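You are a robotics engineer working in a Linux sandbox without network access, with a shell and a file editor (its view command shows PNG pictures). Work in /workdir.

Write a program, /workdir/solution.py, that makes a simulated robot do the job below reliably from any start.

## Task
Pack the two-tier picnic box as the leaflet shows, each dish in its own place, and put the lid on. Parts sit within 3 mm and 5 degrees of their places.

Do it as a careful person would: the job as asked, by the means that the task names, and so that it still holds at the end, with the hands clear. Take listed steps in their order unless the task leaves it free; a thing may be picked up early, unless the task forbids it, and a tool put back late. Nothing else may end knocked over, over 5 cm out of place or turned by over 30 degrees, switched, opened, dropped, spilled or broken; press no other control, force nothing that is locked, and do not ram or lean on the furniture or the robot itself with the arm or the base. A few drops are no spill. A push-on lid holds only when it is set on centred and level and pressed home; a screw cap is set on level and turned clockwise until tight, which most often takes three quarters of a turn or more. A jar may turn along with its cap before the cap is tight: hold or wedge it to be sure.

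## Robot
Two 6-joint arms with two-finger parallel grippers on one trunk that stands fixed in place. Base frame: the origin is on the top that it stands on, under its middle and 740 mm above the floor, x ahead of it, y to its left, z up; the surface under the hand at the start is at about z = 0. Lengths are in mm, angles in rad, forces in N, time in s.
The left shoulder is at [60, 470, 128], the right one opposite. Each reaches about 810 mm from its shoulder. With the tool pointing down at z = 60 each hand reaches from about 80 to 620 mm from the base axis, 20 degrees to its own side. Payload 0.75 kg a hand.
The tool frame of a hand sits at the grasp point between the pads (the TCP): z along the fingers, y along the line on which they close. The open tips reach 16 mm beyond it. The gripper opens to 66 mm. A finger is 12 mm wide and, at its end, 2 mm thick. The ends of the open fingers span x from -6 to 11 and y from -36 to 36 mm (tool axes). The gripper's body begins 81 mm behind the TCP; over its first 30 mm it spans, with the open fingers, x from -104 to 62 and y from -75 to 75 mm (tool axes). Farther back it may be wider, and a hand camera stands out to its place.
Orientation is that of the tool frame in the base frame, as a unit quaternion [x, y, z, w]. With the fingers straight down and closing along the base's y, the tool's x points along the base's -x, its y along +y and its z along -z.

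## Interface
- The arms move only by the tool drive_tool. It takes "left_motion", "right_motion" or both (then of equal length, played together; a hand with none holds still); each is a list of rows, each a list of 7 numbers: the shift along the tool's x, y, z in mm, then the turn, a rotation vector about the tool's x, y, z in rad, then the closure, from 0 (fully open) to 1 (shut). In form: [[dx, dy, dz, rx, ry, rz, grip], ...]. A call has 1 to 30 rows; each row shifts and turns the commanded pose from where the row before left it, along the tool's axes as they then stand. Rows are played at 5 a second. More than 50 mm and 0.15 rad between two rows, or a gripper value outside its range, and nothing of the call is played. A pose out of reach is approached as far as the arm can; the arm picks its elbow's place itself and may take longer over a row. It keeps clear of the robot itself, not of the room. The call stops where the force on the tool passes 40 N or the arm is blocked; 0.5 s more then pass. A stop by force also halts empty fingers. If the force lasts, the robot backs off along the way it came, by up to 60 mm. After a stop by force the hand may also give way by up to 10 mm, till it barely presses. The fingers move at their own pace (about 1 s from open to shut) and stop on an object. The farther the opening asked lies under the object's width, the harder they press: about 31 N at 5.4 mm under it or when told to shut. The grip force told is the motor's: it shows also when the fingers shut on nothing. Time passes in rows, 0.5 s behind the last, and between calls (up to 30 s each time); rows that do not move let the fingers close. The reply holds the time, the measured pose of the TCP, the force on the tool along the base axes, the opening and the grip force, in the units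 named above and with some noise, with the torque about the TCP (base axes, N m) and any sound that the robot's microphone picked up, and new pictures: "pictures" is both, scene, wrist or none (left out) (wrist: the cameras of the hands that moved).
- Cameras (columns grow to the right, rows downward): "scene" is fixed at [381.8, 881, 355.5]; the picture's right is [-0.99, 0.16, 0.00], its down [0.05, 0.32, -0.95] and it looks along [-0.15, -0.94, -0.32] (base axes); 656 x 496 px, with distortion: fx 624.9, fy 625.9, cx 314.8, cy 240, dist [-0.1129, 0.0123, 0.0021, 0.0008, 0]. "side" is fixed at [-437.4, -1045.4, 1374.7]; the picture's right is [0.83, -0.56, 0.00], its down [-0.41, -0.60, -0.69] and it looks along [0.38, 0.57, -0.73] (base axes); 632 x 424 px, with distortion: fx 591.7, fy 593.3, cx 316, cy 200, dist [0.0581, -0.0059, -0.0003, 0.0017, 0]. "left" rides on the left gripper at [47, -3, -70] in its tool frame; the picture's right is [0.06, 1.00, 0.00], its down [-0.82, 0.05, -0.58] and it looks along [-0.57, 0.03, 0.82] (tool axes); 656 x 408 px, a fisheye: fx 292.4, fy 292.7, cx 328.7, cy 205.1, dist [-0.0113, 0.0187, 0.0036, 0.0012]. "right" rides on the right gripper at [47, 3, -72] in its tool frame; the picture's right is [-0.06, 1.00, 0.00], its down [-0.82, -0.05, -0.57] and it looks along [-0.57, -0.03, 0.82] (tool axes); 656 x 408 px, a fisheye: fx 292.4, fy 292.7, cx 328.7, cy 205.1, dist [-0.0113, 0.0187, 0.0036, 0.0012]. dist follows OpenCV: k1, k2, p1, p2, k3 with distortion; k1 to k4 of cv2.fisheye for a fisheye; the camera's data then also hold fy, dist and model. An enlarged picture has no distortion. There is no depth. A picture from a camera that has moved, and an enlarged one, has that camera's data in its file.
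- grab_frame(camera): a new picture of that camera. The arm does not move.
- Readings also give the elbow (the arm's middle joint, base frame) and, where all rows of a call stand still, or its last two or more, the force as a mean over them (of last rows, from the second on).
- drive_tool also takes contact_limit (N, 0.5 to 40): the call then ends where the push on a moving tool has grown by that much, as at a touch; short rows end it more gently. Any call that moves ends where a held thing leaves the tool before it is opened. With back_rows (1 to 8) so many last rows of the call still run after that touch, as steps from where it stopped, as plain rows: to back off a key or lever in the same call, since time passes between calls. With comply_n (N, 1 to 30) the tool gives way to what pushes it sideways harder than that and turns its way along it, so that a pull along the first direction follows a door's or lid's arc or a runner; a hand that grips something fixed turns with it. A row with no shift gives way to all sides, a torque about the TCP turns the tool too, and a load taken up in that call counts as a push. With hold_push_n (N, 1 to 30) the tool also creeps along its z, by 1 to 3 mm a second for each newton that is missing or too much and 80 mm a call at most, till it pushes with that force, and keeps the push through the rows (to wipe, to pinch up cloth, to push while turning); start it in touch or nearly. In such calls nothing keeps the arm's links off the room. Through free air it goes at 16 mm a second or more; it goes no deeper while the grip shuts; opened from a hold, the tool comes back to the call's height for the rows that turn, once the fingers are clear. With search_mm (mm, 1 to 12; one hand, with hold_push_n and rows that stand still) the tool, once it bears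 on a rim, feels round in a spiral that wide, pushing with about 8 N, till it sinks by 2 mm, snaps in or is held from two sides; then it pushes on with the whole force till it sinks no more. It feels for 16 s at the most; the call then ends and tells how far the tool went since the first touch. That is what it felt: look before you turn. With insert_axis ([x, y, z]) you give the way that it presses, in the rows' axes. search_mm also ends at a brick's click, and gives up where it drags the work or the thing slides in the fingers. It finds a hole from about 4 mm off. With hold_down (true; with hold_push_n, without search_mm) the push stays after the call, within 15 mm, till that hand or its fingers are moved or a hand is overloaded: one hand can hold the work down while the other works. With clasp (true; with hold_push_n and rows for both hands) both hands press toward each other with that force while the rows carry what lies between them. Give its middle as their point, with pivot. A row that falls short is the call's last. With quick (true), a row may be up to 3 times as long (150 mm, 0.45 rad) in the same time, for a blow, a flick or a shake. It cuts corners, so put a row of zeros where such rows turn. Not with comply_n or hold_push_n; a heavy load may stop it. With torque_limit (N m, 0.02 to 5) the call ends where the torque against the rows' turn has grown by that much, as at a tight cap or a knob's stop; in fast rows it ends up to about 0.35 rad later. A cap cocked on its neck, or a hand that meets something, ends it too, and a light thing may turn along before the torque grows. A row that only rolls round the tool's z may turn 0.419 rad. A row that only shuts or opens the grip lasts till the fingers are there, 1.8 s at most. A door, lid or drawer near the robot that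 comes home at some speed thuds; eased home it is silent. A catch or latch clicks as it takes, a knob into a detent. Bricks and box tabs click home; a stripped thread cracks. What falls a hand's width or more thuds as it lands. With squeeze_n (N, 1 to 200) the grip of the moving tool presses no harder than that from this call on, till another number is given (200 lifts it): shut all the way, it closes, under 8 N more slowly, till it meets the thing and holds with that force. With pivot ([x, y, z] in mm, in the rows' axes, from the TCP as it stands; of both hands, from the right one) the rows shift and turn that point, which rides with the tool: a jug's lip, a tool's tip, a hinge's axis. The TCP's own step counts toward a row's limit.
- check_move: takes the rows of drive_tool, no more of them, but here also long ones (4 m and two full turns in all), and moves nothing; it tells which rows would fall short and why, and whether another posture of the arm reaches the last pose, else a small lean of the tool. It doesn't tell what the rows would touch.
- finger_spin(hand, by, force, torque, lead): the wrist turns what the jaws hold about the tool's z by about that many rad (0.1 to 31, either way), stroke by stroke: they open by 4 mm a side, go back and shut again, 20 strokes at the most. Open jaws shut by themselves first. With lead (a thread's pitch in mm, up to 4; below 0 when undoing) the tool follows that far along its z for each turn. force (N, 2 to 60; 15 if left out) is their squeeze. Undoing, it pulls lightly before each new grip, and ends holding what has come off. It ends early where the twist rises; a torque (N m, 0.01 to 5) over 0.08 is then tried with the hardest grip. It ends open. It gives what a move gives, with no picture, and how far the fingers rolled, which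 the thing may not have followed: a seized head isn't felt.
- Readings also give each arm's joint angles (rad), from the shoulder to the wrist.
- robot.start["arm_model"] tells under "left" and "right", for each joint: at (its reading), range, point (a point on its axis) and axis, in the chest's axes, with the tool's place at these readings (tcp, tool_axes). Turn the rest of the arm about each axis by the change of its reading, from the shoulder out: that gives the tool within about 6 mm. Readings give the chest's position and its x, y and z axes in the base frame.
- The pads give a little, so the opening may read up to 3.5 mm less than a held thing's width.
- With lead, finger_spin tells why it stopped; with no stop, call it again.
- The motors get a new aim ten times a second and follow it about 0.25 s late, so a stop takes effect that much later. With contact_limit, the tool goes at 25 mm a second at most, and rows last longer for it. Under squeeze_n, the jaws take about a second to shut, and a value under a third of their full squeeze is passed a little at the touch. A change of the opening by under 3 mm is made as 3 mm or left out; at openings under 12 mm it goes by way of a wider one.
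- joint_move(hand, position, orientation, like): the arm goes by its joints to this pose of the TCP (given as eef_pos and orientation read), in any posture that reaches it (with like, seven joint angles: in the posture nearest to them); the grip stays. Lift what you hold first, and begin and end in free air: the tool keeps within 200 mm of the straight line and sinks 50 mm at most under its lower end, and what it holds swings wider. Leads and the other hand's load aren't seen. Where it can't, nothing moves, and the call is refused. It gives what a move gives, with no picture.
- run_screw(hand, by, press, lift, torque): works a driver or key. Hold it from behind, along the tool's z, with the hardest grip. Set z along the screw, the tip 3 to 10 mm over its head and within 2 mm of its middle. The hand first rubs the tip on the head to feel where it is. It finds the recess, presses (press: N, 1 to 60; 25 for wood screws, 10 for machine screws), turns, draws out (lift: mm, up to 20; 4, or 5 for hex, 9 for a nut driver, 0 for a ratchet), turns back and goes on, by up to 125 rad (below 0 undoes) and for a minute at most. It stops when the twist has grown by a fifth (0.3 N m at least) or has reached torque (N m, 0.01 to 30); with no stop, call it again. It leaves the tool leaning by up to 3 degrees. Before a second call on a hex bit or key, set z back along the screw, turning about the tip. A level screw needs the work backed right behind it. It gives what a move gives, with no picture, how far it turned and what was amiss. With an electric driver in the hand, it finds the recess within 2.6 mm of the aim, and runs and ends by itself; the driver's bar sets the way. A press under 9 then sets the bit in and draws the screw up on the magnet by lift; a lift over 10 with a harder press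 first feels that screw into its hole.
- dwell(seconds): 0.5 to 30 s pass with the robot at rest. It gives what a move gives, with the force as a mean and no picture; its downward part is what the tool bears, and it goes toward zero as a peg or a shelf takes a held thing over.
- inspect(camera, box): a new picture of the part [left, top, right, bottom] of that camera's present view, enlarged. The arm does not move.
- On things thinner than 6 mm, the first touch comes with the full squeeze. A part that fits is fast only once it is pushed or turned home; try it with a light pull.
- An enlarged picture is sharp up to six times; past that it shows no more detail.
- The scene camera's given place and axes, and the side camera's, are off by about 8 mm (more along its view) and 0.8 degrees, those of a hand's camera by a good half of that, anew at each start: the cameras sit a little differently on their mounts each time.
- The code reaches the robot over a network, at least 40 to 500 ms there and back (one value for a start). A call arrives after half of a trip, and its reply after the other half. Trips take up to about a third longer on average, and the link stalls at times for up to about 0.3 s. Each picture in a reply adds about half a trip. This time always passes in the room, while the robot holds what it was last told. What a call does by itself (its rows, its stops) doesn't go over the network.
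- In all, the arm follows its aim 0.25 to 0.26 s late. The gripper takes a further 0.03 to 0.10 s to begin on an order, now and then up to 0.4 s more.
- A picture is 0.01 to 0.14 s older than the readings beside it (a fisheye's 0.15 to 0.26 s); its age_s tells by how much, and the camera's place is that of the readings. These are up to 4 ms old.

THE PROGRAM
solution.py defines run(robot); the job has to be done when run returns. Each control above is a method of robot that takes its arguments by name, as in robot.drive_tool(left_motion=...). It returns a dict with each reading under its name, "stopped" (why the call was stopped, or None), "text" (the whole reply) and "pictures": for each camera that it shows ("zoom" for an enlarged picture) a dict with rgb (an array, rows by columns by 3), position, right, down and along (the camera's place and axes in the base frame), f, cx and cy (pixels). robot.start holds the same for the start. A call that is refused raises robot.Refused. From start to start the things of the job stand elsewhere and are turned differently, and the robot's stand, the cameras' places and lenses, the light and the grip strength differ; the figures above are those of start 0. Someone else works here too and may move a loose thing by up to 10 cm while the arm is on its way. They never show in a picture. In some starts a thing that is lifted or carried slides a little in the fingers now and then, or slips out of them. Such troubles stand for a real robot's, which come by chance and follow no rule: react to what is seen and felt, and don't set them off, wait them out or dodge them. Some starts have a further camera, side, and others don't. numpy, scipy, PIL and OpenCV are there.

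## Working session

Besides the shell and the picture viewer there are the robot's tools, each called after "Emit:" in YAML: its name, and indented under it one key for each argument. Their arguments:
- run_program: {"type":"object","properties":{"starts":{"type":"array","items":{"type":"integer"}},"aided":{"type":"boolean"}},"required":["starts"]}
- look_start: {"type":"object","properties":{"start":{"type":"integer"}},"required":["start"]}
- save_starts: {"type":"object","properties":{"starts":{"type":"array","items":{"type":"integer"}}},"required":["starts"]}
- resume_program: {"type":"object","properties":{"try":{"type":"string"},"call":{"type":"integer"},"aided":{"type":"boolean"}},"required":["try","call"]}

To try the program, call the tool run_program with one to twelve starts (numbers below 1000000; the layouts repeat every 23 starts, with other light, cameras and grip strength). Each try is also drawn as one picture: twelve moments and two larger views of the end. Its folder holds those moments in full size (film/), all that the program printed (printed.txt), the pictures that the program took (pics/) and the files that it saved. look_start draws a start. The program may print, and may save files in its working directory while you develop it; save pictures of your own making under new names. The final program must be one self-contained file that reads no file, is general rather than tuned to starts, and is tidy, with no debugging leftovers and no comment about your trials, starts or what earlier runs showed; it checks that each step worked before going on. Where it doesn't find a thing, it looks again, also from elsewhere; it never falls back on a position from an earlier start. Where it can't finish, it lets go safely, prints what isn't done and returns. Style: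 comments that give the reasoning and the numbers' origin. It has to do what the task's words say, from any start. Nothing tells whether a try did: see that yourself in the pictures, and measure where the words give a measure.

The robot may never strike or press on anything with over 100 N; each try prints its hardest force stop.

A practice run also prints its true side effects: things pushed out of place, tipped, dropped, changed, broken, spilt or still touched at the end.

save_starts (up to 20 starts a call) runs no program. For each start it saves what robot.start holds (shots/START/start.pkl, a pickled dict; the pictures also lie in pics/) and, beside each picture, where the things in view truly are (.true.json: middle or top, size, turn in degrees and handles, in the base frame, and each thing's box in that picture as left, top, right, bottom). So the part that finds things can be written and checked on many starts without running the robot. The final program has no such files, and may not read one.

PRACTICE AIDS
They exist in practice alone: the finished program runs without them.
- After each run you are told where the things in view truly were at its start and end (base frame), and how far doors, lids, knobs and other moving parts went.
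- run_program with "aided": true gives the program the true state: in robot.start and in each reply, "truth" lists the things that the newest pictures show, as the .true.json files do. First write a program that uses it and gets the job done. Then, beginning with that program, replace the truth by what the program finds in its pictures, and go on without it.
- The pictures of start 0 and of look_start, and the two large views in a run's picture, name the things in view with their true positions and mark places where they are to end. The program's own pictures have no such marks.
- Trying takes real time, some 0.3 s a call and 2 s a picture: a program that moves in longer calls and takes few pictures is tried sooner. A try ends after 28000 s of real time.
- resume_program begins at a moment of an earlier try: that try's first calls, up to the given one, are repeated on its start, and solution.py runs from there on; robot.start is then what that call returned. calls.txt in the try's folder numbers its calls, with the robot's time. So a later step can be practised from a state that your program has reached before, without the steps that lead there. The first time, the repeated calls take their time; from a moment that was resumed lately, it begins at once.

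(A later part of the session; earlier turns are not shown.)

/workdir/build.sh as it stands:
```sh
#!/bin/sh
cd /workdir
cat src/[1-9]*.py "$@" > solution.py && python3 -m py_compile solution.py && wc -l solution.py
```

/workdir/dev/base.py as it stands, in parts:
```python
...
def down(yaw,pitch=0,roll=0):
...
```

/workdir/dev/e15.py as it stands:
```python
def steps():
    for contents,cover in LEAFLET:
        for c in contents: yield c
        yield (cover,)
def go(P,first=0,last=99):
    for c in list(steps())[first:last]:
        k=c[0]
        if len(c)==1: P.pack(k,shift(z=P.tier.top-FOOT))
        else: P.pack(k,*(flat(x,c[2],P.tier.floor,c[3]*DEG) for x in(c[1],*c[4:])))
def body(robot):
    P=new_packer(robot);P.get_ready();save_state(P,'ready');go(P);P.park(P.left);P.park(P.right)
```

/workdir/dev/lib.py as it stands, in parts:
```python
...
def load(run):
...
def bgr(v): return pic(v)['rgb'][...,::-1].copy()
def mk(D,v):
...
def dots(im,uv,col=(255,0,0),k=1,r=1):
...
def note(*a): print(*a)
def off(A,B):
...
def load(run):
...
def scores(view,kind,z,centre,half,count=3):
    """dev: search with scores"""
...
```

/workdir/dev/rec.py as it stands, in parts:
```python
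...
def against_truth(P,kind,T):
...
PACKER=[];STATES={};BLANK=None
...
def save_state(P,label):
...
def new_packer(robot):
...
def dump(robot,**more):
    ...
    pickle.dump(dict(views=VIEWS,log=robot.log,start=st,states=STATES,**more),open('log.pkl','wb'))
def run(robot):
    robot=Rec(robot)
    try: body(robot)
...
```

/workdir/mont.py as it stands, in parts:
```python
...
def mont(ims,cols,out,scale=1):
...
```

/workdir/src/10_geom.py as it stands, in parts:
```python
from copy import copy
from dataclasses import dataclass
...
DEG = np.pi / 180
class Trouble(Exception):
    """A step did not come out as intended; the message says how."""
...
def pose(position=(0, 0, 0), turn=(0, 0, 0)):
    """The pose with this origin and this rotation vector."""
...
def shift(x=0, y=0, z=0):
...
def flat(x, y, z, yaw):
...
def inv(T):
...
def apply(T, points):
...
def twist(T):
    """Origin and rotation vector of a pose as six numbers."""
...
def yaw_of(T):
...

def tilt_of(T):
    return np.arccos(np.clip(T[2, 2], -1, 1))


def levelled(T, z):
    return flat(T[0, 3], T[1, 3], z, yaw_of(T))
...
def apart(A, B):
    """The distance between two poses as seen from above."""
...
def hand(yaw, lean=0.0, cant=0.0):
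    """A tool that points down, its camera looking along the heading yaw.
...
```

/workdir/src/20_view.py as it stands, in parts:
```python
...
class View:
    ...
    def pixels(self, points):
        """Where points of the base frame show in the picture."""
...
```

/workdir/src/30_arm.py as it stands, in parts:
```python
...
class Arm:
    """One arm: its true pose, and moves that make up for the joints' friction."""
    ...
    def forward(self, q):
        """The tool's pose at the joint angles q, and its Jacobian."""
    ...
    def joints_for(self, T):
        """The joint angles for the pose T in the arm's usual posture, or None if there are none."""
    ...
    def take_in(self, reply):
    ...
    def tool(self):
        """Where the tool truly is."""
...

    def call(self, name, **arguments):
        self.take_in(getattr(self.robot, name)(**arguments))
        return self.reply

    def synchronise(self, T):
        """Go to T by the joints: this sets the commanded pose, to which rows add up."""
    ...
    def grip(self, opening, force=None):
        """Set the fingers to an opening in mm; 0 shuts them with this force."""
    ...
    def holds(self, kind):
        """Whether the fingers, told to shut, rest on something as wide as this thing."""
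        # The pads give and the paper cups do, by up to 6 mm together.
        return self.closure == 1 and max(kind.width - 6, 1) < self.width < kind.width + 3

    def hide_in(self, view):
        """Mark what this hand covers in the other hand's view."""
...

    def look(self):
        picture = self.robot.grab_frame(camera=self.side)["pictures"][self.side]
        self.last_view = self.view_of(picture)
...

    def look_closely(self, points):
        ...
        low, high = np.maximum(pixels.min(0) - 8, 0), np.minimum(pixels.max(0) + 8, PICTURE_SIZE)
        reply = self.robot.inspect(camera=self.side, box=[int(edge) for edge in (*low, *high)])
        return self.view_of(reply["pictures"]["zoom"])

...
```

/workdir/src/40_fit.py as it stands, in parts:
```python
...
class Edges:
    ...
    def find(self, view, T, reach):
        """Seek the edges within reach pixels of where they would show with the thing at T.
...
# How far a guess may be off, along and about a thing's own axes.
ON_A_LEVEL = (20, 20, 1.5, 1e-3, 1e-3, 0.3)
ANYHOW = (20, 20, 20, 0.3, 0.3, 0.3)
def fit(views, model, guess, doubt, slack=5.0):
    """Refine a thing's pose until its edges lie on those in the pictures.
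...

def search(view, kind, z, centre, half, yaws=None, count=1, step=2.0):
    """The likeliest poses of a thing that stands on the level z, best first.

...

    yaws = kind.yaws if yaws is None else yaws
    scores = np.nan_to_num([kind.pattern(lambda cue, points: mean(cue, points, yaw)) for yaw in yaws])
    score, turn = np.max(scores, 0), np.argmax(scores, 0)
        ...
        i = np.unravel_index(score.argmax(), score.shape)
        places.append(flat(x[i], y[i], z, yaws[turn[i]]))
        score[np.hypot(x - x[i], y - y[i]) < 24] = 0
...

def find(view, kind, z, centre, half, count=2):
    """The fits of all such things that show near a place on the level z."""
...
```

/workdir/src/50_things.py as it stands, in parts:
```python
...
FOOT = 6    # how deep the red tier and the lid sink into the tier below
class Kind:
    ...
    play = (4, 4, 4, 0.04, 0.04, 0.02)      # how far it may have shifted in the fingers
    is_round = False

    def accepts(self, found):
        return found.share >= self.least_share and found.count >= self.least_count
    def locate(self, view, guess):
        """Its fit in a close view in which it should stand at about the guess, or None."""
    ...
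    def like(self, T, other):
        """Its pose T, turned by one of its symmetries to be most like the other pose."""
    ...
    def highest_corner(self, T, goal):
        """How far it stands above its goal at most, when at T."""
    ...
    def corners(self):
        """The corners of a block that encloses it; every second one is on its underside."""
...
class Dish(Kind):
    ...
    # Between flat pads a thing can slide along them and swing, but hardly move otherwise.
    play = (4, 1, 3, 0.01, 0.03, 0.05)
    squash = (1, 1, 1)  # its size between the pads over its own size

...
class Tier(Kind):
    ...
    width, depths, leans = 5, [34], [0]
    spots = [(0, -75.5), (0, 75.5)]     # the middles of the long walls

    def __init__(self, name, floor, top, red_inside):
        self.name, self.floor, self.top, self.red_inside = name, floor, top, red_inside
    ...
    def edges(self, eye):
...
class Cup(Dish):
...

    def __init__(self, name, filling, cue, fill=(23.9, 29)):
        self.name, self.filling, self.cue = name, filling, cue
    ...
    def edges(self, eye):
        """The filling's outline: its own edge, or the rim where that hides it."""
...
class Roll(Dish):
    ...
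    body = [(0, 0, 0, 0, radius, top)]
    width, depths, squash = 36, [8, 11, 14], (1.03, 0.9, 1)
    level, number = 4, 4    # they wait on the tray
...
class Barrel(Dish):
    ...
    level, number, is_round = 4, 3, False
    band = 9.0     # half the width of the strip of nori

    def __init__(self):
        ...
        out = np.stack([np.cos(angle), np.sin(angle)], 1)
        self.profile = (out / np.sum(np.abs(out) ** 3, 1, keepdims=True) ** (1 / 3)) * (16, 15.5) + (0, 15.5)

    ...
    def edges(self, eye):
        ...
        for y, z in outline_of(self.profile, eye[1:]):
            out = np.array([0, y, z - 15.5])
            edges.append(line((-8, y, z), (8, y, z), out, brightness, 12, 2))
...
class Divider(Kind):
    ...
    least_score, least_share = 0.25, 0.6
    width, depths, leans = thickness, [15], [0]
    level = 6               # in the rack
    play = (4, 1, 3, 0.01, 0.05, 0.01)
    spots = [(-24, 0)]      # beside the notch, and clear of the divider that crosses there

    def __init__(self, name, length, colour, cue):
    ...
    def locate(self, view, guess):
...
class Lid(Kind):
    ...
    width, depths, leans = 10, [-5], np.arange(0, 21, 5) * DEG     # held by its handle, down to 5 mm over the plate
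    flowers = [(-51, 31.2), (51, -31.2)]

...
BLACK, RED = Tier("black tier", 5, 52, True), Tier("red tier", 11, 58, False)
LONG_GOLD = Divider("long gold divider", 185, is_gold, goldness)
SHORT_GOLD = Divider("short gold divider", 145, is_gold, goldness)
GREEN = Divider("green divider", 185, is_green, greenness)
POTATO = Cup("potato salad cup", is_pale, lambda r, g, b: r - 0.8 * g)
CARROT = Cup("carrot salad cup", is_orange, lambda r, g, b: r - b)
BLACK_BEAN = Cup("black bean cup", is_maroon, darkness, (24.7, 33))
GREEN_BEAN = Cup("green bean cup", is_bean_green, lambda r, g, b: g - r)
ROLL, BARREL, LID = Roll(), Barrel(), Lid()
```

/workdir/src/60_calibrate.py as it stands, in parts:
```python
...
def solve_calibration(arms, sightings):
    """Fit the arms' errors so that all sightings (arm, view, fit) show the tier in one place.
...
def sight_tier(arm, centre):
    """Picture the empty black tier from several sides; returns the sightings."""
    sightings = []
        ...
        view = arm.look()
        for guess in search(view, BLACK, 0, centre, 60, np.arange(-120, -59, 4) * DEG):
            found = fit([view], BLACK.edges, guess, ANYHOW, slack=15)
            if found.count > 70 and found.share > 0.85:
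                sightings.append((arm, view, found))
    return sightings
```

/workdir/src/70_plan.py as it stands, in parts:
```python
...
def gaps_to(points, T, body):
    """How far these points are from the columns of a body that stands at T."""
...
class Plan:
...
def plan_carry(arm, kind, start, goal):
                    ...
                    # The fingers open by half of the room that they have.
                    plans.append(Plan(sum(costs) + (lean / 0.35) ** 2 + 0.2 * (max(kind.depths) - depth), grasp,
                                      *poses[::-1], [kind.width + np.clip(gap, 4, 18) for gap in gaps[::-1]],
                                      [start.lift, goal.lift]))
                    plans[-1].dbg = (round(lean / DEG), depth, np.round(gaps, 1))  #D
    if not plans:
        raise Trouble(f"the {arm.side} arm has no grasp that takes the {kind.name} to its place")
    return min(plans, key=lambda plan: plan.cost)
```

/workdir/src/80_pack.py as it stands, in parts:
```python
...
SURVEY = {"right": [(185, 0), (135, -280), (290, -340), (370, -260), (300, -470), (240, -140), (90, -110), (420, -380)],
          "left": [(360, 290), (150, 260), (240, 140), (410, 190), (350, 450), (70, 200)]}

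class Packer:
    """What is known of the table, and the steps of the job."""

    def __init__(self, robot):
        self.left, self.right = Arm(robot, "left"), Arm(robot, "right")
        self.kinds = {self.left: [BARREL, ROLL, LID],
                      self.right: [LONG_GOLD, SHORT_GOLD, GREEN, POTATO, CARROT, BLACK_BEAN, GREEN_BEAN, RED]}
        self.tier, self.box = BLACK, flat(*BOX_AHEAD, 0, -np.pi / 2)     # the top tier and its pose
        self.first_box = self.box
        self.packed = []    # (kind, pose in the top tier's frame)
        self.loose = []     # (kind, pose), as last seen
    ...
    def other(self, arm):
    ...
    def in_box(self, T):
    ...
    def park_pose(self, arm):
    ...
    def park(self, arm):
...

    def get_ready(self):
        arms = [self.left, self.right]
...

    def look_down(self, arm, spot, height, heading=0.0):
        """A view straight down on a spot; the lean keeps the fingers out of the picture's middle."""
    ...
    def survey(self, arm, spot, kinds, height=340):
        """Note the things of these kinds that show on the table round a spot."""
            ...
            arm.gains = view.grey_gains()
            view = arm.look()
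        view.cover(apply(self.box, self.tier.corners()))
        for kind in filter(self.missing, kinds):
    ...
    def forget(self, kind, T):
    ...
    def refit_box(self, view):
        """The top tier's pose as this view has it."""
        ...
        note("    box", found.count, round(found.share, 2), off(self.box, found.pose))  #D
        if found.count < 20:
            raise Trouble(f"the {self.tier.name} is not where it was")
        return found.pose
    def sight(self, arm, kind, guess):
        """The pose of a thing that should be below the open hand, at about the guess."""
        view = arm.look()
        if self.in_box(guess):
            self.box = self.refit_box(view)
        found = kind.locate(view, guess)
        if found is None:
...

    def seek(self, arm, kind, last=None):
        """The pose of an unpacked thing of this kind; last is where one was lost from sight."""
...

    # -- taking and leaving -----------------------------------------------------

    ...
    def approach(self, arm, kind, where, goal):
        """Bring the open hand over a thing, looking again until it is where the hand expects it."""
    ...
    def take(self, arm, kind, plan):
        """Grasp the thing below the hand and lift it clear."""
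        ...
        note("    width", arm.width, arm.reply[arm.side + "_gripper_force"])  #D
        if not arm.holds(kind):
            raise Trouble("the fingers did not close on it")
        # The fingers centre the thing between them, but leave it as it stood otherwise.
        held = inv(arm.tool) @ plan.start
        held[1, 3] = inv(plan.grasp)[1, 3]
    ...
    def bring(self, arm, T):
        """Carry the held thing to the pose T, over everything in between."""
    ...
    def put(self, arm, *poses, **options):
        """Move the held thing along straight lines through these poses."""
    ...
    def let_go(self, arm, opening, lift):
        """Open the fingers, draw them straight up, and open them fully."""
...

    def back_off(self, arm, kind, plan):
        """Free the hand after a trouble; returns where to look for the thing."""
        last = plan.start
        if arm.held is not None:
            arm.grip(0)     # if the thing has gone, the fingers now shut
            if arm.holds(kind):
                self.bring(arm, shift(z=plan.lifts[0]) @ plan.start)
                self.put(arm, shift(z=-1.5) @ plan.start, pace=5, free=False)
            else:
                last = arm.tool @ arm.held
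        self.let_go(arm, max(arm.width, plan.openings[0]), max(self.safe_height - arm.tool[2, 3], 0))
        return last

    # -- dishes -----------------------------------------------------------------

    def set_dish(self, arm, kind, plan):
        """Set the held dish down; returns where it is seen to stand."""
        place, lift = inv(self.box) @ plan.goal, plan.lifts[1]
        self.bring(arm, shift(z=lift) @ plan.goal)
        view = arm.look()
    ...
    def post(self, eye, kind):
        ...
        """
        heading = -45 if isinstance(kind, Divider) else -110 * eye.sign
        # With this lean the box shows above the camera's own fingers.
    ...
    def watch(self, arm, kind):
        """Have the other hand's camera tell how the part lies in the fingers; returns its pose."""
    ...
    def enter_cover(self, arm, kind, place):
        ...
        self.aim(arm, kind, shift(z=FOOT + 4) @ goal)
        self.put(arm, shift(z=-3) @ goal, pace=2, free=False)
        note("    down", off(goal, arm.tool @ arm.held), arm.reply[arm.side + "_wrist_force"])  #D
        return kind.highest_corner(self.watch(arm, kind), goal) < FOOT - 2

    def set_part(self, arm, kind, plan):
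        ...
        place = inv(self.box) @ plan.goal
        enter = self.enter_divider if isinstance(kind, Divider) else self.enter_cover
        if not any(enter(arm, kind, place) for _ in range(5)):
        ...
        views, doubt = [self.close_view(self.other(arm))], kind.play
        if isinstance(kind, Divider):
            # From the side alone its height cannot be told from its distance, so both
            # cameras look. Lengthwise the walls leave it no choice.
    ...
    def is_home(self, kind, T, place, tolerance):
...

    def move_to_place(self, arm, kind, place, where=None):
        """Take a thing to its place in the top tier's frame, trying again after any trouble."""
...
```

View /workdir/v/a.png

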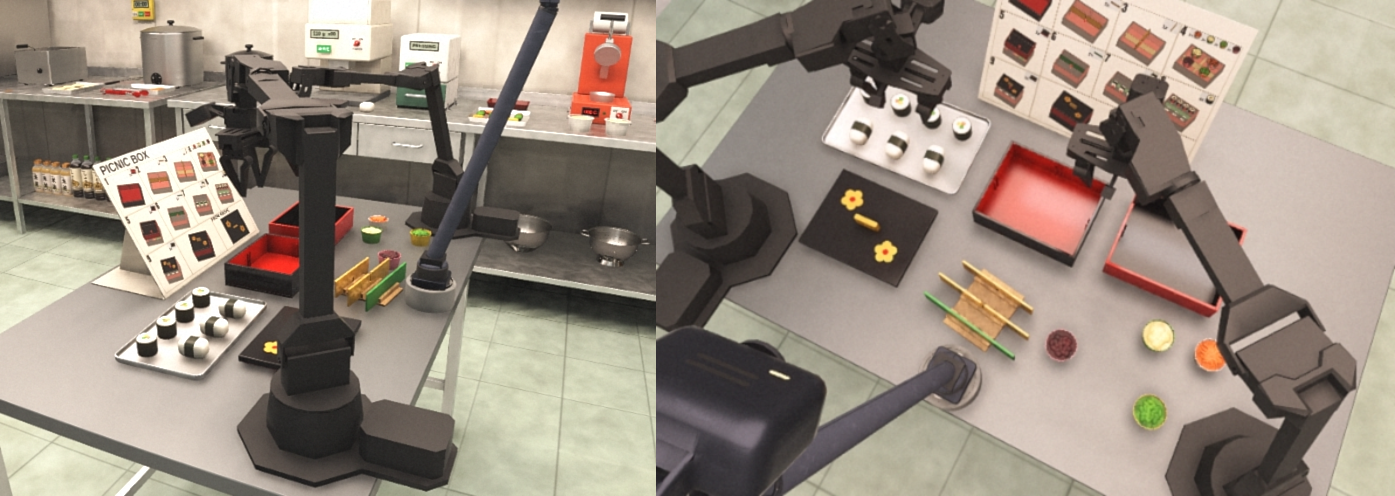

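```bash
cd /workdir && cat > dev/e16.py <<'E'
import re
def body(robot):
    P=new_packer(robot);a=P.right
    a.synchronise(shift(120,-30,160)@hand(90*DEG))
    for yaw in(80,100):
      for x in(70,80,90,100):
        out=[]
        for y in(10,-10,-30,-50,-70):
            Ts=[shift(x,y,z)@hand(yaw*DEG) for z in[120]+list(range(90,10,-5))];rows=[];c=a.command
            for T in Ts: rows.append([*twist(inv(c)@T).tolist(),0.75]);c=T
            t=robot.check_move(right_motion=rows)['text']
            m=re.search(r'row (\d+)',t);out.append(int(Ts[int(m.group(1))-1][2,3]) if m else 0)
        print(yaw,x,out)
    print(t[:300])
E
./build.sh dev/rec.py dev/e16.py
```

```text
1629 solution.py
```

Emit:
run_program:
  starts: [14]
  aided: true

```text
start 14: the program ran to its end; ended at 5 s after 41 calls; force stops 0; side effects: none; picture: runs/026_start14/film.png
truly, at the start (base frame, mm): red tier middle [357.0, -244.0, 29.0], turned -88.0 degrees; black lid middle [169.0, 258.0, 21.0], turned -89.0 degrees; long gold divider middle [127.0, 6.0, 25.0], turned -99.0 degrees; short gold divider middle [166.0, 0.0, 25.0], turned -99.0 degrees; green divider middle [87.0, 12.0, 25.0], turned -99.0 degrees; black bean cup middle [125.0, -139.0, 17.0], turned 61.0 degrees; green bean cup middle [93.0, -308.0, 17.0], turned 112.0 degrees; potato salad cup middle [211.0, -276.0, 17.0], turned 89.0 degrees; carrot salad cup middle [219.0, -363.0, 17.0], turned 99.0 degrees; rice barrel middle [333.0, 217.0, 19.0], turned -83.0 degrees; rice barrel middle [329.0, 292.0, 19.0], turned -90.0 degrees; rice barrel middle [325.0, 367.0, 19.0], turned -85.0 degrees; sushi roll middle [413.0, 200.0, 18.0], turned 93.0 degrees; sushi roll middle [410.0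, 264.0, 18.0], turned 163.0 degrees; sushi roll middle [406.0, 328.0, 18.0], turned -127.0 degrees; sushi roll middle [403.0, 392.0, 18.0], turned -57.0 degrees
truly, at the end (base frame, mm): red tier middle [357.0, -244.0, 29.0], turned -88.0 degrees; black lid middle [169.0, 258.0, 21.0], turned -89.0 degrees; long gold divider middle [127.0, 6.0, 25.0], turned -99.0 degrees; short gold divider middle [166.0, 0.0, 25.0], turned -99.0 degrees; green divider middle [87.0, 12.0, 25.0], turned -99.0 degrees; black bean cup middle [125.0, -139.0, 17.0], turned 61.0 degrees; green bean cup middle [93.0, -308.0, 17.0], turned 112.0 degrees; potato salad cup middle [211.0, -276.0, 17.0], turned 89.0 degrees; carrot salad cup middle [219.0, -363.0, 17.0], turned 99.0 degrees; rice barrel middle [333.0, 217.0, 19.0], turned -83.0 degrees; rice barrel middle [329.0, 292.0, 19.0], turned -90.0 degrees; rice barrel middle [325.0, 367.0, 19.0], turned -85.0 degrees; sushi roll middle [413.0, 200.0, 18.0], turned 93.0 degrees; sushi roll middle [410.0, 264.0, 18.0], turned 163.0 degrees; sushi roll middle [406.0, 328.0, 18.0], turned -127.0 degrees; sushi roll middle [403.0, 392.0, 18.0], turned -57.0 degrees
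80 70 [90, 90, 85, 70, 25]
80 80 [80, 70, 65, 50, 20]
80 90 [60, 55, 45, 25, 0]
80 100 [35, 30, 25, 15, 0]
100 70 [90, 90, 75, 35, 0]
100 80 [75, 75, 65, 25, 0]
100 90 [55, 60, 40, 15, 0]
100 100 [30, 30, 20, 0, 0]
every row is in reach
```

```bash
cd /workdir && cat > dev/e16.py <<'E'
import re
def body(robot):
    P=new_packer(robot);a=P.right;rng=np.random.default_rng(0);L=[]
    a.synchronise(shift(120,-30,160)@hand(90*DEG))
    for i in range(120):
        x,y,H=rng.uniform(68,95),rng.uniform(-60,10),hand(rng.uniform(65,115)*DEG,rng.uniform(-5,25)*DEG,rng.uniform(-7,7)*DEG)
        Ts=[shift(x,y,z)@H for z in[130]+list(np.arange(100,15,-3))];rows=[];c=a.command
        for T in Ts: rows.append([*twist(inv(c)@T).tolist(),0.75]);c=T
        t=robot.check_move(right_motion=rows)['text']
        m=re.search(r'row (\d+)',t);L.append((int(m.group(1)) if m else 0,Ts[int(m.group(1))-1 if m else -1]))
    pickle.dump(L,open('mast.pkl','wb'))
E
./build.sh dev/rec.py dev/e16.py
```

```text
1626 solution.py
```

Emit:
run_program:
  starts: [14]
  aided: true

```text
start 14: the program ran to its end; ended at 12 s after 121 calls; force stops 0; side effects: none; picture: runs/027_start14/film.png
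truly, at the start (base frame, mm): red tier middle [357.0, -244.0, 29.0], turned -88.0 degrees; black lid middle [169.0, 258.0, 21.0], turned -89.0 degrees; long gold divider middle [127.0, 6.0, 25.0], turned -99.0 degrees; short gold divider middle [166.0, 0.0, 25.0], turned -99.0 degrees; green divider middle [87.0, 12.0, 25.0], turned -99.0 degrees; black bean cup middle [125.0, -139.0, 17.0], turned 61.0 degrees; green bean cup middle [93.0, -308.0, 17.0], turned 112.0 degrees; potato salad cup middle [211.0, -276.0, 17.0], turned 89.0 degrees; carrot salad cup middle [219.0, -363.0, 17.0], turned 99.0 degrees; rice barrel middle [333.0, 217.0, 19.0], turned -83.0 degrees; rice barrel middle [329.0, 292.0, 19.0], turned -90.0 degrees; rice barrel middle [325.0, 367.0, 19.0], turned -85.0 degrees; sushi roll middle [413.0, 200.0, 18.0], turned 93.0 degrees; sushi roll middle [410.0, 264.0, 18.0], turned 163.0 degrees; sushi roll middle [406.0, 328.0, 18.0], turned -127.0 degrees; sushi roll middle [403.0, 392.0, 18.0], turned -57.0 degrees
truly, at the end (base frame, mm): red tier middle [357.0, -244.0, 29.0], turned -88.0 degrees; black lid middle [169.0, 258.0, 21.0], turned -89.0 degrees; long gold divider middle [127.0, 6.0, 25.0], turned -99.0 degrees; short gold divider middle [166.0, 0.0, 25.0], turned -99.0 degrees; green divider middle [87.0, 12.0, 25.0], turned -99.0 degrees; black bean cup middle [125.0, -139.0, 17.0], turned 61.0 degrees; green bean cup middle [93.0, -308.0, 17.0], turned 112.0 degrees; potato salad cup middle [211.0, -276.0, 17.0], turned 89.0 degrees; carrot salad cup middle [219.0, -363.0, 17.0], turned 99.0 degrees; rice barrel middle [333.0, 217.0, 19.0], turned -83.0 degrees; rice barrel middle [329.0, 292.0, 19.0], turned -90.0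 degrees; rice barrel middle [325.0, 367.0, 19.0], turned -85.0 degrees; sushi roll middle [413.0, 200.0, 18.0], turned 93.0 degrees; sushi roll middle [410.0, 264.0, 18.0], turned 163.0 degrees; sushi roll middle [406.0, 328.0, 18.0], turned -127.0 degrees; sushi roll middle [403.0, 392.0, 18.0], turned -57.0 degrees
```

```bash
cd /workdir && cat > dev/t46.py <<'E'
exec(open('dev/lib.py').read())
L=pickle.load(open('runs/027_start14/mast.pkl','rb'));print(np.bincount([l[0] for l in L]))
B=[shift(z=1.5)@T for r,T in L if r>2]
def m1(p): return np.array([np.linalg.norm(apply(T,(p[4],0,-p[0]))-(p[3],0,p[1]))-p[2] for T in B])
s=least_squares(m1,[80,90,100,0,0]);print(s.x,s.fun.std(),abs(s.fun).max())
def m2(p): return m1([*p,0,0])
s=least_squares(m2,[80,90,100]);print(s.x,s.fun.std(),abs(s.fun).max())
p=s.x;print(np.sort([np.linalg.norm(apply(T,(0,0,-p[0]))-(0,0,p[1]))-p[2] for r,T in L if r==0])[:10])
E
python3 dev/t46.py
```

```text
[17  0  6  1  5  3  2  0  1  4  4  4  1  2  3 13 11  7  6  2  2  4  0  2  3  3  4  3  3  3  1]
[ 25.77  38.53 122.1  -22.67   8.39] 3.22199149276733 11.18728262044587
[31.83 57.09 96.56] 3.7621736726481427 11.678138166956387
[-1.35 -0.34  2.25  3.79  5.89  6.12  7.87  9.11  9.61 10.65]
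```

```bash
cd /workdir && cp -r src /tmp/src_025 && python3 - <<'E'
import re
def sub(f,a,b,n=1):
    s=open(f).read();assert s.count(a)>=1,(f,a);open(f,'w').write(s.replace(a,b) if n==0 else s.replace(a,b,n))
f='src/10_geom.py'
sub(f,'from copy import copy','from contextlib import suppress\nfrom copy import copy')
sub(f,'''def tilt_of(T):
    return np.arccos(np.clip(T[2, 2], -1, 1))


''','')
f='src/40_fit.py'
sub(f,'ON_A_LEVEL = (20, 20, 1.5,','ON_A_LEVEL = (20, 20, 0.4,')
f='src/50_things.py'
sub(f,'play = (4, 1, 3, 0.01, 0.03, 0.05)\n    squash','play = (4, 1, 1, 0.01, 0.03, 0.05)\n    squash')
sub(f,'fill=(23.9, 29)','fill=(23.9, 28)')
sub(f,'darkness, (24.7, 33)','darkness, (24.9, 31)')
sub(f,'(1.03, 0.9, 1)','(1.04, 0.9, 1.04)')
sub(f,'band = 9.0     #','band = 9.2      #')
sub(f,'* (16, 15.5) + (0, 15.5)','* 16.5 + (0, 16)')
sub(f,'z - 15.5])','z - 16])')
sub(f,'''    width, depths, leans = thickness, [15], [0]
''','''    width, depths, leans = thickness, [15], np.array([0, 10, 20]) * DEG
''')
sub(f,'''    spots = [(-24, 0)]      # beside the notch, and clear of the divider that crosses there
''','''    # The first is beside the notch, and clear of the divider that crosses there.
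    # The others, like the leans, are for when the robot's mast is in the way.
    spots = [(-24, 0), (-46, 0), (-68, 0)]
''')
f='src/30_arm.py'
sub(f,'''    def call(self, name, **arguments):
        self.take_in(getattr(self.robot, name)(**arguments))
        return self.reply
''','''    def ask(self, name, **arguments):
        try:
            return getattr(self.robot, name)(**arguments)
        except self.robot.Refused as refusal:
            raise Trouble(f"{name} was refused: {refusal}") from refusal

    def call(self, name, **arguments):
        self.take_in(self.ask(name, **arguments))
        return self.reply

    def meets_body(self, T):
        """Whether the robot, to keep the hand off its own body, would halt it on its way down to T."""
        command = self.forward(self.joints_for(T) - self.offsets)[0]
        above, beyond = shift(z=80) @ command, shift(x=-4, z=-4) @ command      # with a margin toward the mast
        rows = [[*twist(inv(A) @ B).tolist(), self.closure] for A, B in ((self.command, above), (above, beyond))]
        return "robot's body" in self.ask("check_move", **{self.side + "_motion": rows})["text"]
''')
sub(f,'''        # The pads give and the paper cups do, by up to 6 mm together.
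        return self.closure == 1 and max(kind.width - 6, 1) < self.width < kind.width + 3''','''        # The pads give by up to 2 mm, and soft food by a quarter of its width.
        return self.closure == 1 and 0.75 * kind.width - 2 < self.width < kind.width + 3''')
sub(f,'self.robot.grab_frame(camera=self.side)','self.ask("grab_frame", camera=self.side)')
sub(f,'self.robot.inspect(camera=self.side,','self.ask("inspect", camera=self.side,')
f='src/70_plan.py'
sub(f,'''                    plans.append(Plan(sum(costs) + (lean / 0.35) ** 2 + 0.2 * (max(kind.depths) - depth), grasp,
                                      *poses[::-1], [kind.width + np.clip(gap, 4, 18) for gap in gaps[::-1]],
                                      [start.lift, goal.lift]))
                    plans[-1].dbg = (round(lean / DEG), depth, np.round(gaps, 1))  #D
    if not plans:
        raise Trouble(f"the {arm.side} arm has no grasp that takes the {kind.name} to its place")
    return min(plans, key=lambda plan: plan.cost)
''','''                    openings = [kind.width + np.clip(gap, 4, 18) for gap in gaps[::-1]]
                    # An upright, deep grasp near the thing's middle holds it best.
                    cost = sum(costs) + (lean / 0.35) ** 2 + 0.2 * (max(kind.depths) - depth) + 0.04 * abs(spot[0])
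                    plans.append(Plan(cost, grasp, *poses[::-1], openings, [start.lift, goal.lift]))
                    plans[-1].dbg = (spot[0], round(lean / DEG), depth, np.round(gaps, 1))  #D
    for plan in sorted(plans, key=lambda plan: plan.cost):
        if not arm.meets_body(plan.start @ plan.grasp):
            return plan
    raise Trouble(f"the {arm.side} arm has no grasp that takes it to its place")
''')
E
grep -h " box " runs/02[3-5]*/notes.txt | awk '{print $4}' | sort -n | head -12 | tr '\n' ' '; grep -h " box " runs/02[3-5]*/notes.txt | awk '{print $3}' | sort -n | head -12 | tr '\n' ' '; grep -h calibrated runs/*/notes.txt | awk '{print $(NF-1),$NF}' | tr '\n' ';'
```

```text
0.63 0.65 0.66 0.67 0.68 0.69 0.69 0.69 0.69 0.69 0.69 0.69 26 29 31 32 36 37 44 44 44 45 45 45 1.53 14;1.26 12;1.27 14;1.29 12;1.27 14;1.4 12;1.16 12;1.4 13;1.13 14;
```

```bash
cd /workdir && python3 - <<'E'
def sub(f,a,b):
    s=open(f).read();assert s.count(a)==1,(f,a,s.count(a));open(f,'w').write(s.replace(a,b))
def between(f,a,b,new):
    s=open(f).read();i=s.index(a);j=s.index(b,i) if b else len(s);open(f,'w').write(s[:i]+new+s[j:])
f='src/50_things.py'
sub(f,'''    is_round = False

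''','''    is_round = is_cover = False

''')
sub(f,'''    spots = [(0, -75.5), (0, 75.5)]     # the middles of the long walls
''','''    spots = [(0, -75.5), (0, 75.5)]     # the middles of the long walls
    is_cover = True
''')
sub(f,'''    flowers = [(-51''','''    is_cover = True
    flowers = [(-51''')
f='src/60_calibrate.py'
sub(f,'''        for guess in search(view, BLACK, 0, centre, 60, np.arange(-120, -59, 4) * DEG):
            found = fit([view], BLACK.edges, guess, ANYHOW, slack=15)
            if found.count > 70 and found.share > 0.85:
                sightings.append((arm, view, found))
''','''        for guess in search(view, BLACK, 0, centre, 140):
            found = fit([view], BLACK.edges, guess, ANYHOW, slack=15)
            if found.count > 70 and found.share > 0.85:
                sightings.append((arm, view, found))
                # Until it is calibrated, a camera misplaces things by up to 40 mm.
                if np.linalg.norm(found.pose[:2, 3] - centre) > 50:
                    centre = found.pose[:2, 3]
''')
sub(f,'"""Picture the empty black tier from several sides; returns the sightings."""','"""Picture the empty black tier, at about this centre, from several sides; returns the sightings."""')
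f='src/40_fit.py'
sub(f,'def search(view, kind, z, centre, half, yaws=None, count=1, step=2.0):','def search(view, kind, z, centre, half, count=1, step=2.0):')
sub(f,'''    yaws = kind.yaws if yaws is None else yaws
''','')
sub(f,'for yaw in yaws])','for yaw in kind.yaws])')
sub(f,'z, yaws[turn[i]]','z, kind.yaws[turn[i]]')
f='src/80_pack.py'
sub(f,'''

class Packer:''','''# Further to the right in the box than this, the left arm cannot get its fingers down.
LEFT_ARM_UP_TO = 40


class Packer:''')
sub(f,'''        self.first_box = self.box
        self.packed = []''','''        self.first_box = self.box       # where the bottom tier stood before it was touched
        self.packed = []''')
between(f,'    def get_ready(self):','    def look_down(','''    def calibrate(self):
        """Find the bottom tier and, by it, the errors of both arms."""
        for arm in self.arms:
            arm.synchronise(self.park_pose(arm))
        for _ in range(3):
            sightings = []
            for arm in self.arms:
                sightings.append(sight_tier(arm, self.box[:2, 3]))
                self.park(arm)
            if any(sightings):
                self.box, disagreement = solve_calibration(self.arms, sum(sightings, []))
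                note("calibrated", twist(self.box)[[0, 1, 5]], round(disagreement, 2), [len(s) for s in sightings])  #D
                # Four views leave an arm's twelve errors doubly determined.
                if min(map(len, sightings)) >= 4 and disagreement < 2.5:
                    self.first_box = self.box
                    return
        raise Trouble("the black tier is not to be seen well enough")

    def take_stock(self):
        """Note where the things wait; each is an obstacle while another is taken."""
        for arm in self.arms:
            for spot in SURVEY[arm.side]:
                if any(map(self.missing, self.kinds[arm])):
                    self.survey(arm, spot, self.kinds[arm])
            self.park(arm)
        for kind, T in self.loose: note("  seen", kind.name, against_truth(self, kind, T))  #D

''')
sub(f,'''        self.left, self.right = Arm(robot, "left"), Arm(robot, "right")
''','''        self.arms = self.left, self.right = Arm(robot, "left"), Arm(robot, "right")
''')
sub(f,'''        if found.count < 20:
''','''        if found.count < 20 or found.share < 0.5:
''')
sub(f,'''        if self.in_box(guess):
            self.box = self.refit_box(view)
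''','''        if self.in_box(guess) and not kind.is_cover:
            self.box = self.refit_box(view)
''')
between(f,'    def seek(self','    # -- taking and leaving','''    def look_into_box(self, arm):
        """A view of the box from above, in which it is found again even if someone has moved it."""
        self.park(self.other(arm))
        view = self.look_down(arm, self.box[:2, 3] + (-10, arm.sign * 20), self.rim + 200, -arm.sign * 50 * DEG)
        for found in find(view, self.tier, self.box[2, 3], self.box[:2, 3], 120, count=1):
            note("    box from above", found.count, round(found.share, 2), off(self.box, self.tier.like(found.pose, self.box)))  #D
            if apart(found.pose, self.box) > 20:
                self.first_box = self.tier.like(levelled(found.pose, 0), self.box)
            self.box = self.tier.like(found.pose, self.box)
        return view

    def is_stray(self, kind, T):
        """Whether a thing that seems to be at T is in the box, and not just a part of the packed things."""
        core = apply(T, kind.corners()[::2] * 0.6)
        return self.in_box(T) and all(gaps_to(core, self.box @ S, k.body).min() > 0 for k, S in self.packed)

    def seek(self, arm, kind, place, last):
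        """The pose of an unpacked thing of this kind; last, if given, is where one was lost from sight."""
        if last is not None:
            self.forget(kind, last)
            view = self.look_into_box(arm)
            for found in find(view, kind, (self.box @ place)[2, 3], self.box[:2, 3], 90, count=kind.number + 1):
                if self.is_stray(kind, found.pose):
                    return found.pose
            self.survey(arm, last[:2, 3] - (30, 0), self.kinds[arm], 300)
        for spot in SURVEY[arm.side]:
            if all(k is not kind for k, _ in self.loose):
                self.park(self.other(arm))
                self.survey(arm, spot, [kind])
        known = [T for k, T in self.loose if k is kind]
        if not known:
            raise Trouble("it is not to be seen")
        return min(known, key=lambda T: apart(T, self.box))

''')
between(f,'    def back_off(self','    # -- dishes','''    def back_off(self, arm, kind, plan):
        """Free the hand after a trouble; returns where to look for the thing."""
        last = plan.start
        if arm.held is not None:
            try:
                if arm.still_holds(kind):
                    self.bring(arm, shift(z=plan.lifts[0]) @ plan.start)
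                    self.aim(arm, kind, shift(z=plan.lifts[0]) @ plan.start)
                    self.put(arm, shift(z=-1.5) @ plan.start, pace=5, free=False)
            except Trouble:
                # There is no way back: it goes straight down, until a touch stops the arm.
                with suppress(Trouble):
                    if arm.still_holds(kind):
                        self.put(arm, levelled(arm.tool @ arm.held, 0), pace=5, free=False, contact_limit=6)
            last = arm.tool @ arm.held
        self.let_go(arm, max(arm.width + 2, min(plan.openings)), max(self.safe_height - arm.tool[2, 3], 0))
        return last

''')
sub(f,'''        view = arm.look()
        # The fingers hide nothing''','''        if not arm.holds(kind):
            raise Trouble("it has left the fingers")
        view = arm.look()
        # The fingers hide nothing''')
sub(f,'''        self.put(arm, shift(z=-3) @ goal, pace=2, free=False)
        note("    down", off(goal, arm.tool @ arm.held), arm.reply[arm.side + "_wrist_force"])  #D
        return kind.highest_corner(self.watch(arm, kind), goal) < FOOT - 2
''','''        for _ in range(2):      # should a side stick on the chamfer, the second push steers it in
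            self.put(arm, shift(z=-3) @ goal, pace=2, free=False)
            note("    down", off(goal, arm.tool @ arm.held), arm.reply[arm.side + "_wrist_force"])  #D
            if kind.highest_corner(self.watch(arm, kind), goal) < FOOT - 2:
                return True
        return False
''')
sub(f,'enter = self.enter_divider if isinstance(kind, Divider) else self.enter_cover','enter = self.enter_cover if kind.is_cover else self.enter_divider')
sub(f,'heading = -45 if isinstance(kind, Divider) else -110 * eye.sign','heading = -(110 if kind.is_cover else 45) * eye.sign')
sub(f,'''        if isinstance(kind, Divider):
            # From the side''','''        if not kind.is_cover:
            # From the side''')
between(f,'    def move_to_place(self',None,'''    def move_to_place(self, arm, kind, place, where=None, slack=0.0):
        """Take a thing to its place in the top tier's frame, trying again after any trouble."""
        last, aim = None, place
        # Of the 3 mm allowed, about 1 is left for what the cameras miss by.
        for tolerance in np.linspace(1.6, 2.6, 9) + slack:
            plan = None
            try:
                where = self.seek(arm, kind, place, last) if where is None else where
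                plan = self.approach(arm, kind, where, self.box @ aim)
                self.take(arm, kind, plan)
                self.forget(kind, plan.start)
                where = (self.set_dish if isinstance(kind, Dish) else self.set_part)(arm, kind, plan)
                note("  result", off(self.box @ place, kind.like(where, self.box @ place)))  #D
                if self.is_home(kind, where, place, tolerance):
                    return where
                if isinstance(kind, Dish):
                    # About half of a small miss comes again in the next try.
                    miss = (inv(self.box) @ where - place)[:2, 3]
                    aim = shift(*np.clip(-miss / 2, -1.2, 1.2)) @ aim
            except Trouble as trouble:
                print(f"{kind.name}: {trouble}")
                note("  TROUBLE", trouble)  #D
                last, where = where if plan is None else self.back_off(arm, kind, plan), None
        raise Trouble(f"the {kind.name} is not in its place")

    def placer(self, kind, place):
        """The arm that can set this thing in this place."""
        return self.left if kind in self.kinds[self.left] and place[0, 3] < LEFT_ARM_UP_TO else self.right

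    def pack(self, kind, place):
        """Pack one thing."""
        TAG[0] = kind.name  #D
        arm, where = self.placer(kind, place), None
        if kind not in self.kinds[arm]:
            # The other arm fetches it and leaves it in the middle of its row, which is still empty.
            where = self.move_to_place(self.other(arm), kind, shift(x=-place[0, 3]) @ place, slack=3)
        where = self.move_to_place(arm, kind, place, where)
        self.to_pack.remove(kind)
        self.packed.append((kind, place))
        if kind is RED:
            self.tier, self.packed = RED, []
            self.box = RED.like(levelled(where, BLACK.top - FOOT), self.box)
        self.top = max(self.top, where[2, 3] + kind.corners()[:, 2].max())
        save_state(self, f"{kind.name} {self.to_pack.count(kind)}")  #D

    def check_dishes(self, cover):
        """Look at the dishes once more before the cover goes on, and put right any that was nudged."""
        TAG[0] = "check"  #D
        view = self.look_into_box(self.placer(cover, np.eye(4)))
        for kind, place in [entry for entry in self.packed if isinstance(entry[0], Dish)]:
            found = kind.locate(view, self.box @ place)
            note("  check", kind.name, found and (round(found.share, 2), off(self.box @ place, kind.like(found.pose, self.box @ place)), against_truth(self, kind, found.pose)))  #D
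            if found is None or not self.is_home(kind, found.pose, place, 2.8):
                self.packed = [entry for entry in self.packed if entry[1] is not place]
                self.move_to_place(self.placer(kind, place), kind, place, found.pose if found else self.box @ place)
                self.packed.append((kind, place))
''')
f='src/30_arm.py'
sub(f,'''    def hide_in(self''','''    def still_holds(self, kind):
        self.grip(0)    # if the thing has gone, the fingers now shut
        return self.holds(kind)

    def hide_in(self''')
open('src/90_run.py','w').write('''

# The leaflet's steps: each tier's contents and what then covers them. A thing has its
# x, y and turn in its tier's frame, in which x runs to the robot's right and y away from it.
LEAFLET = [([(LONG_GOLD, 0, 0, 0), (SHORT_GOLD, 0, 0, 90), (POTATO, -47.5, 37.5, 0), (CARROT, 47.5, 37.5, 0),
             (BLACK_BEAN, -47.5, -37.5, 0), (GREEN_BEAN, 47.5, -37.5, 0)], RED),
           ([(GREEN, 0, 0, 0), (BARREL, 58, -37.5, 90), (BARREL, 0, -37.5, 90), (BARREL, -58, -37.5, 90),
             (ROLL, 66, 37.5, 0), (ROLL, 22, 37.5, 0), (ROLL, -22, 37.5, 0), (ROLL, -66, 37.5, 0)], LID)]


def run(robot):
    packer = Packer(robot)
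    packer.start0 = robot.start; PACKER[:] = [packer]  #D
    try:
        packer.calibrate()
        packer.take_stock()
        save_state(packer, "ready")  #D
        for contents, cover in LEAFLET:
            for kind, x, y, turn in contents:
                packer.pack(kind, flat(x, y, packer.tier.floor, turn * DEG))
            packer.check_dishes(cover)
            packer.pack(cover, shift(z=packer.tier.top - FOOT))
        print("The box is packed and its lid is on.")
    except Trouble as trouble:
        print(f"Not done: {trouble}. Still to pack: {', '.join(kind.name for kind in packer.to_pack)}.")
    for arm in packer.arms:
        with suppress(Trouble):
            packer.park(arm)
''')
f='dev/rec.py'
sub(f,'def run(robot):','real_run=run\ndef run(robot):')
open('dev/e15.py','w').write('''def body(robot): real_run(robot)
''')
open('dev/go.py','w').write('''def steps():
    for contents,cover in LEAFLET:
        for c in contents: yield c
        yield (cover,)
def go(P,first=0,last=99):
    for c in list(steps())[first:last]:
        k=c[0]
        if len(c)==1: P.check_dishes(k);P.pack(k,shift(z=P.tier.top-FOOT))
        else: P.pack(k,flat(c[1],c[2],P.tier.floor,c[3]*DEG))
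''')
E
cat > dev/t47.py <<'E'
exec(open('dev/lib.py').read())
import time
for r in('025_start13','025_start14','023_start12'):
    D=load(r);out=[];t=time.time()
    for v in D['views'][:16]:
        if np.any(v['offsets']): break
        w=mk(D,v)
        for g in search(w,BLACK,0,(340,0),140):
            f=fit([w],BLACK.edges,g,ANYHOW,slack=15);out.append((f.count,round(f.share,2),int(np.linalg.norm(f.pose[:2,3]-(340,0)))))
    print(out,time.time()-t)
D=load('025_start13')
class P0(Packer):
    def __init__(s): pass
for r,ids,rows in(('025_start13',(81,83),2),('025_start14',(84,95,100,109),3)):
  D=load(r)
  for i in ids:
    v=D['views'][i];w=mk(D,v);P=P0();P.box=v['box'];P.tier=RED
    S=max((s for s in D['states'].values() if s['n']<=v['call']),key=lambda s:s['n']);K={k.name:k for k in(GREEN,ROLL,BARREL)};P.packed=[(K[k],T) for k,T in S['packed']]
    print(r,i,[(round(f.share,2),off(P.box,RED.like(f.pose,P.box))) for f in find(w,RED,P.box[2,3],P.box[:2,3],120,1)])
    for k in(BARREL,ROLL,LID):
        print('  ',k.name,[(round(f.share,2),(inv(P.box)@f.pose)[:2,3].round(1),P.is_stray(k,f.pose)) for f in find(w,k,P.box[2,3]+11,P.box[:2,3],90,k.number+1)])
E
python3 dev/t47.py
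```

```text
[(114, np.float64(1.0), 17), (111, np.float64(0.99), 13), (98, np.float64(1.0), 18), (86, np.float64(0.64), 99), (120, np.float64(1.0), 20), (132, np.float64(1.0), 19), (116, np.float64(1.0), 17), (114, np.float64(1.0), 5), (123, np.float64(1.0), 4), (100, np.float64(0.99), 5), (104, np.float64(1.0), 5), (125, np.float64(1.0), 5), (137, np.float64(1.0), 5), (121, np.float64(1.0), 4)] 3.5953586101531982
[(117, np.float64(1.0), 8), (117, np.float64(0.98), 7), (103, np.float64(1.0), 7), (110, np.float64(0.99), 12), (124, np.float64(0.98), 8), (143, np.float64(0.99), 14), (121, np.float64(1.0), 9), (113, np.float64(0.99), 5), (125, np.float64(1.0), 4), (105, np.float64(1.0), 4), (110, np.float64(1.0), 4), (126, np.float64(1.0), 3), (138, np.float64(1.0), 3), (125, np.float64(1.0), 7)] 3.2902204990386963
[(109, np.float64(1.0), 12), (122, np.float64(0.99), 9), (101, np.float64(1.0), 11), (109, np.float64(1.0), 8), (127, np.float64(1.0), 7), (144, np.float64(0.99), 9), (119, np.float64(1.0), 10), (116, np.float64(1.0), 14), (117, np.float64(1.0), 14), (99, np.float64(1.0), 10), (103, np.float64(1.0), 10), (79, np.float64(0.74), 35), (132, np.float64(1.0), 12), (78, np.float64(0.48), 16)] 3.4330244064331055
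025_start13 81 [(np.float64(1.0), array([ 0. ,  0.3, -0.4, -0. , -0.1, -0.1]))]
   rice barrel [(np.float64(0.72), array([  0.5, -38.1]), False), (np.float64(0.65), array([ 57.7, -37.8]), False)]
   sushi roll []
   lid []
025_start13 83 [(np.float64(1.0), array([-0.2, -0.9,  0.2,  0.1, -0.2, -0. ]))]
   rice barrel [(np.float64(0.57), array([-89.2,  31.7]), True), (np.float64(0.65), array([ 57.6, -39. ]), False)]
   sushi roll []
   lid []
025_start14 84 [(np.float64(1.0), array([ 0. , -0.3, -0.1, -0.1,  0.1,  0.1]))]
   rice barrel [(np.float64(0.61), array([-57.8, -37.9]), False)]
   sushi roll [(np.float64(1.0), array([-0.3, 37.9]), True)]
   lid []
025_start14 95 [(np.float64(1.0), array([-0.5,  0.1, -0.2, -0.2, -0.2, -0.1]))]
   rice barrel [(np.float64(0.6), array([ 54.9, -36.8]), False), (np.float64(0.75), array([ -0.5, -38.4]), False)]
   sushi roll [(np.float64(1.0), array([65.9, 37. ]), False), (np.float64(1.0), array([23. , 37.2]), True)]
   lid []
025_start14 100 [(np.float64(1.0), array([-0.4,  0.5, -0.1, -0.2, -0.3, -0.1]))]
   rice barrel [(np.float64(0.62), array([ 56.3, -36.5]), False), (np.float64(0.75), array([ -0.5, -38.1]), False)]
   sushi roll [(np.float64(1.0), array([66. , 37.3]), False), (np.float64(1.0), array([20.9, 39.4]), False)]
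   lid []
025_start14 109 [(np.float64(1.0), array([-0.5,  0.2, -0.1,  0. , -0.1, -0.1]))]
   rice barrel [(np.float64(0.6), array([ 55.2, -36.7]), False), (np.float64(0.75), array([ -0.4, -38.3]), False)]
   sushi roll [(np.float64(1.0), array([65.9, 37.2]), False), (np.float64(1.0), array([20.7, 39.1]), False), (np.float64(1.0), array([-24. ,  36.1]), True)]
   lid []
```

```bash
cd /workdir && cat > dev/t48.py <<'E'
exec(open('dev/lib.py').read())
ims=[]
for r,i in(('025_start13',83),('025_start14',84),('025_start14',95)):
    D=load(r);v=D['views'][i];w=mk(D,v);B=v['box'];im=bgr(v)
    print([(s,(inv(B)@g)[:2,3].round(0),round(yaw_of(g)/DEG)) for s,g in scores(w,BARREL,B[2,3]+11,B[:2,3],90,5)])
    O=D['states']['ready']['packer']['first_box']@inv(flat(340,0,0,-np.pi/2))
    Ts=[O@flat(*t['centre'][:2],t['centre'][2]-15,(t['yaw']+90)*DEG) for t in v['truth'] if 'barrel' in t['name']]
    Ts=[T for T in Ts if apart(T,B)<100]
    c=w.pixels(B[:3,3]+(0,0,40));im=cv2.resize(im,None,fx=2,fy=2,interpolation=cv2.INTER_CUBIC)
    for T in Ts:
        for e in BARREL.edges(apply(inv(T),w.pose[:3,3])):
            f,n,iv,ok=e.find(w,T,3);u=w.pixels(apply(T,e.points));good=ok&(np.abs(((f-u)*n).sum(1))<1)
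            dots(im,u[good],(0,255,0),2);dots(im,u[~good&iv],(255,0,0),2)
        f=fit([w],BARREL.edges,T,ON_A_LEVEL);print(f.count,f.share,off(T,f.pose))
    ims.append(cv2.getRectSubPix(im,(660,660),tuple(map(float,c*2))))
mont(ims[:2]+ims[2:],3,'v/a.png',.9)
E
python3 dev/t48.py
```

```text
[(0.86, array([ 18., -70.]), 23), (0.86, array([ 54., -70.]), -7), (0.66, array([-88.,  40.]), 68), (0.53, array([ 54., -38.]), 7), (0.52, array([ -0., -38.]), 7)]
39 0.65 [ 0.6 -0.7 -0.2 -0.  -0.   0. ]
34 0.7391304347826086 [ 0.4 -0.4 -0.1 -0.  -0.  -0.2]
[(0.91, array([ 0., 68.]), 0), (0.74, array([86., 38.]), -68), (0.71, array([-48., -68.]), 7), (0.7, array([-56., -38.]), 0), (0.48, array([ -4., -38.]), 0)]
0 0.0 [0. 0. 0. 0. 0. 0.]
34 0.7906976744186046 [ 0.3  0.7 -0.1  0.  -0.  -0. ]
38 0.6129032258064516 [-0.5  1.4 -0.1  0.  -0.   0. ]
[(0.62, array([ 54., -36.]), -7), (0.57, array([  2., -38.]), 7), (0.52, array([ 48., -66.]), -7), (0.51, array([46., 38.]), -82), (0.23, array([ 19., -70.]), 38)]
36 0.6 [-0.2  0.4 -0.1 -0.  -0.  -0.5]
34 0.7727272727272727 [ 0.2 -0.8 -0.1 -0.  -0.  -0.4]
0 0.0 [0. 0. 0. 0. 0. 0.]
```

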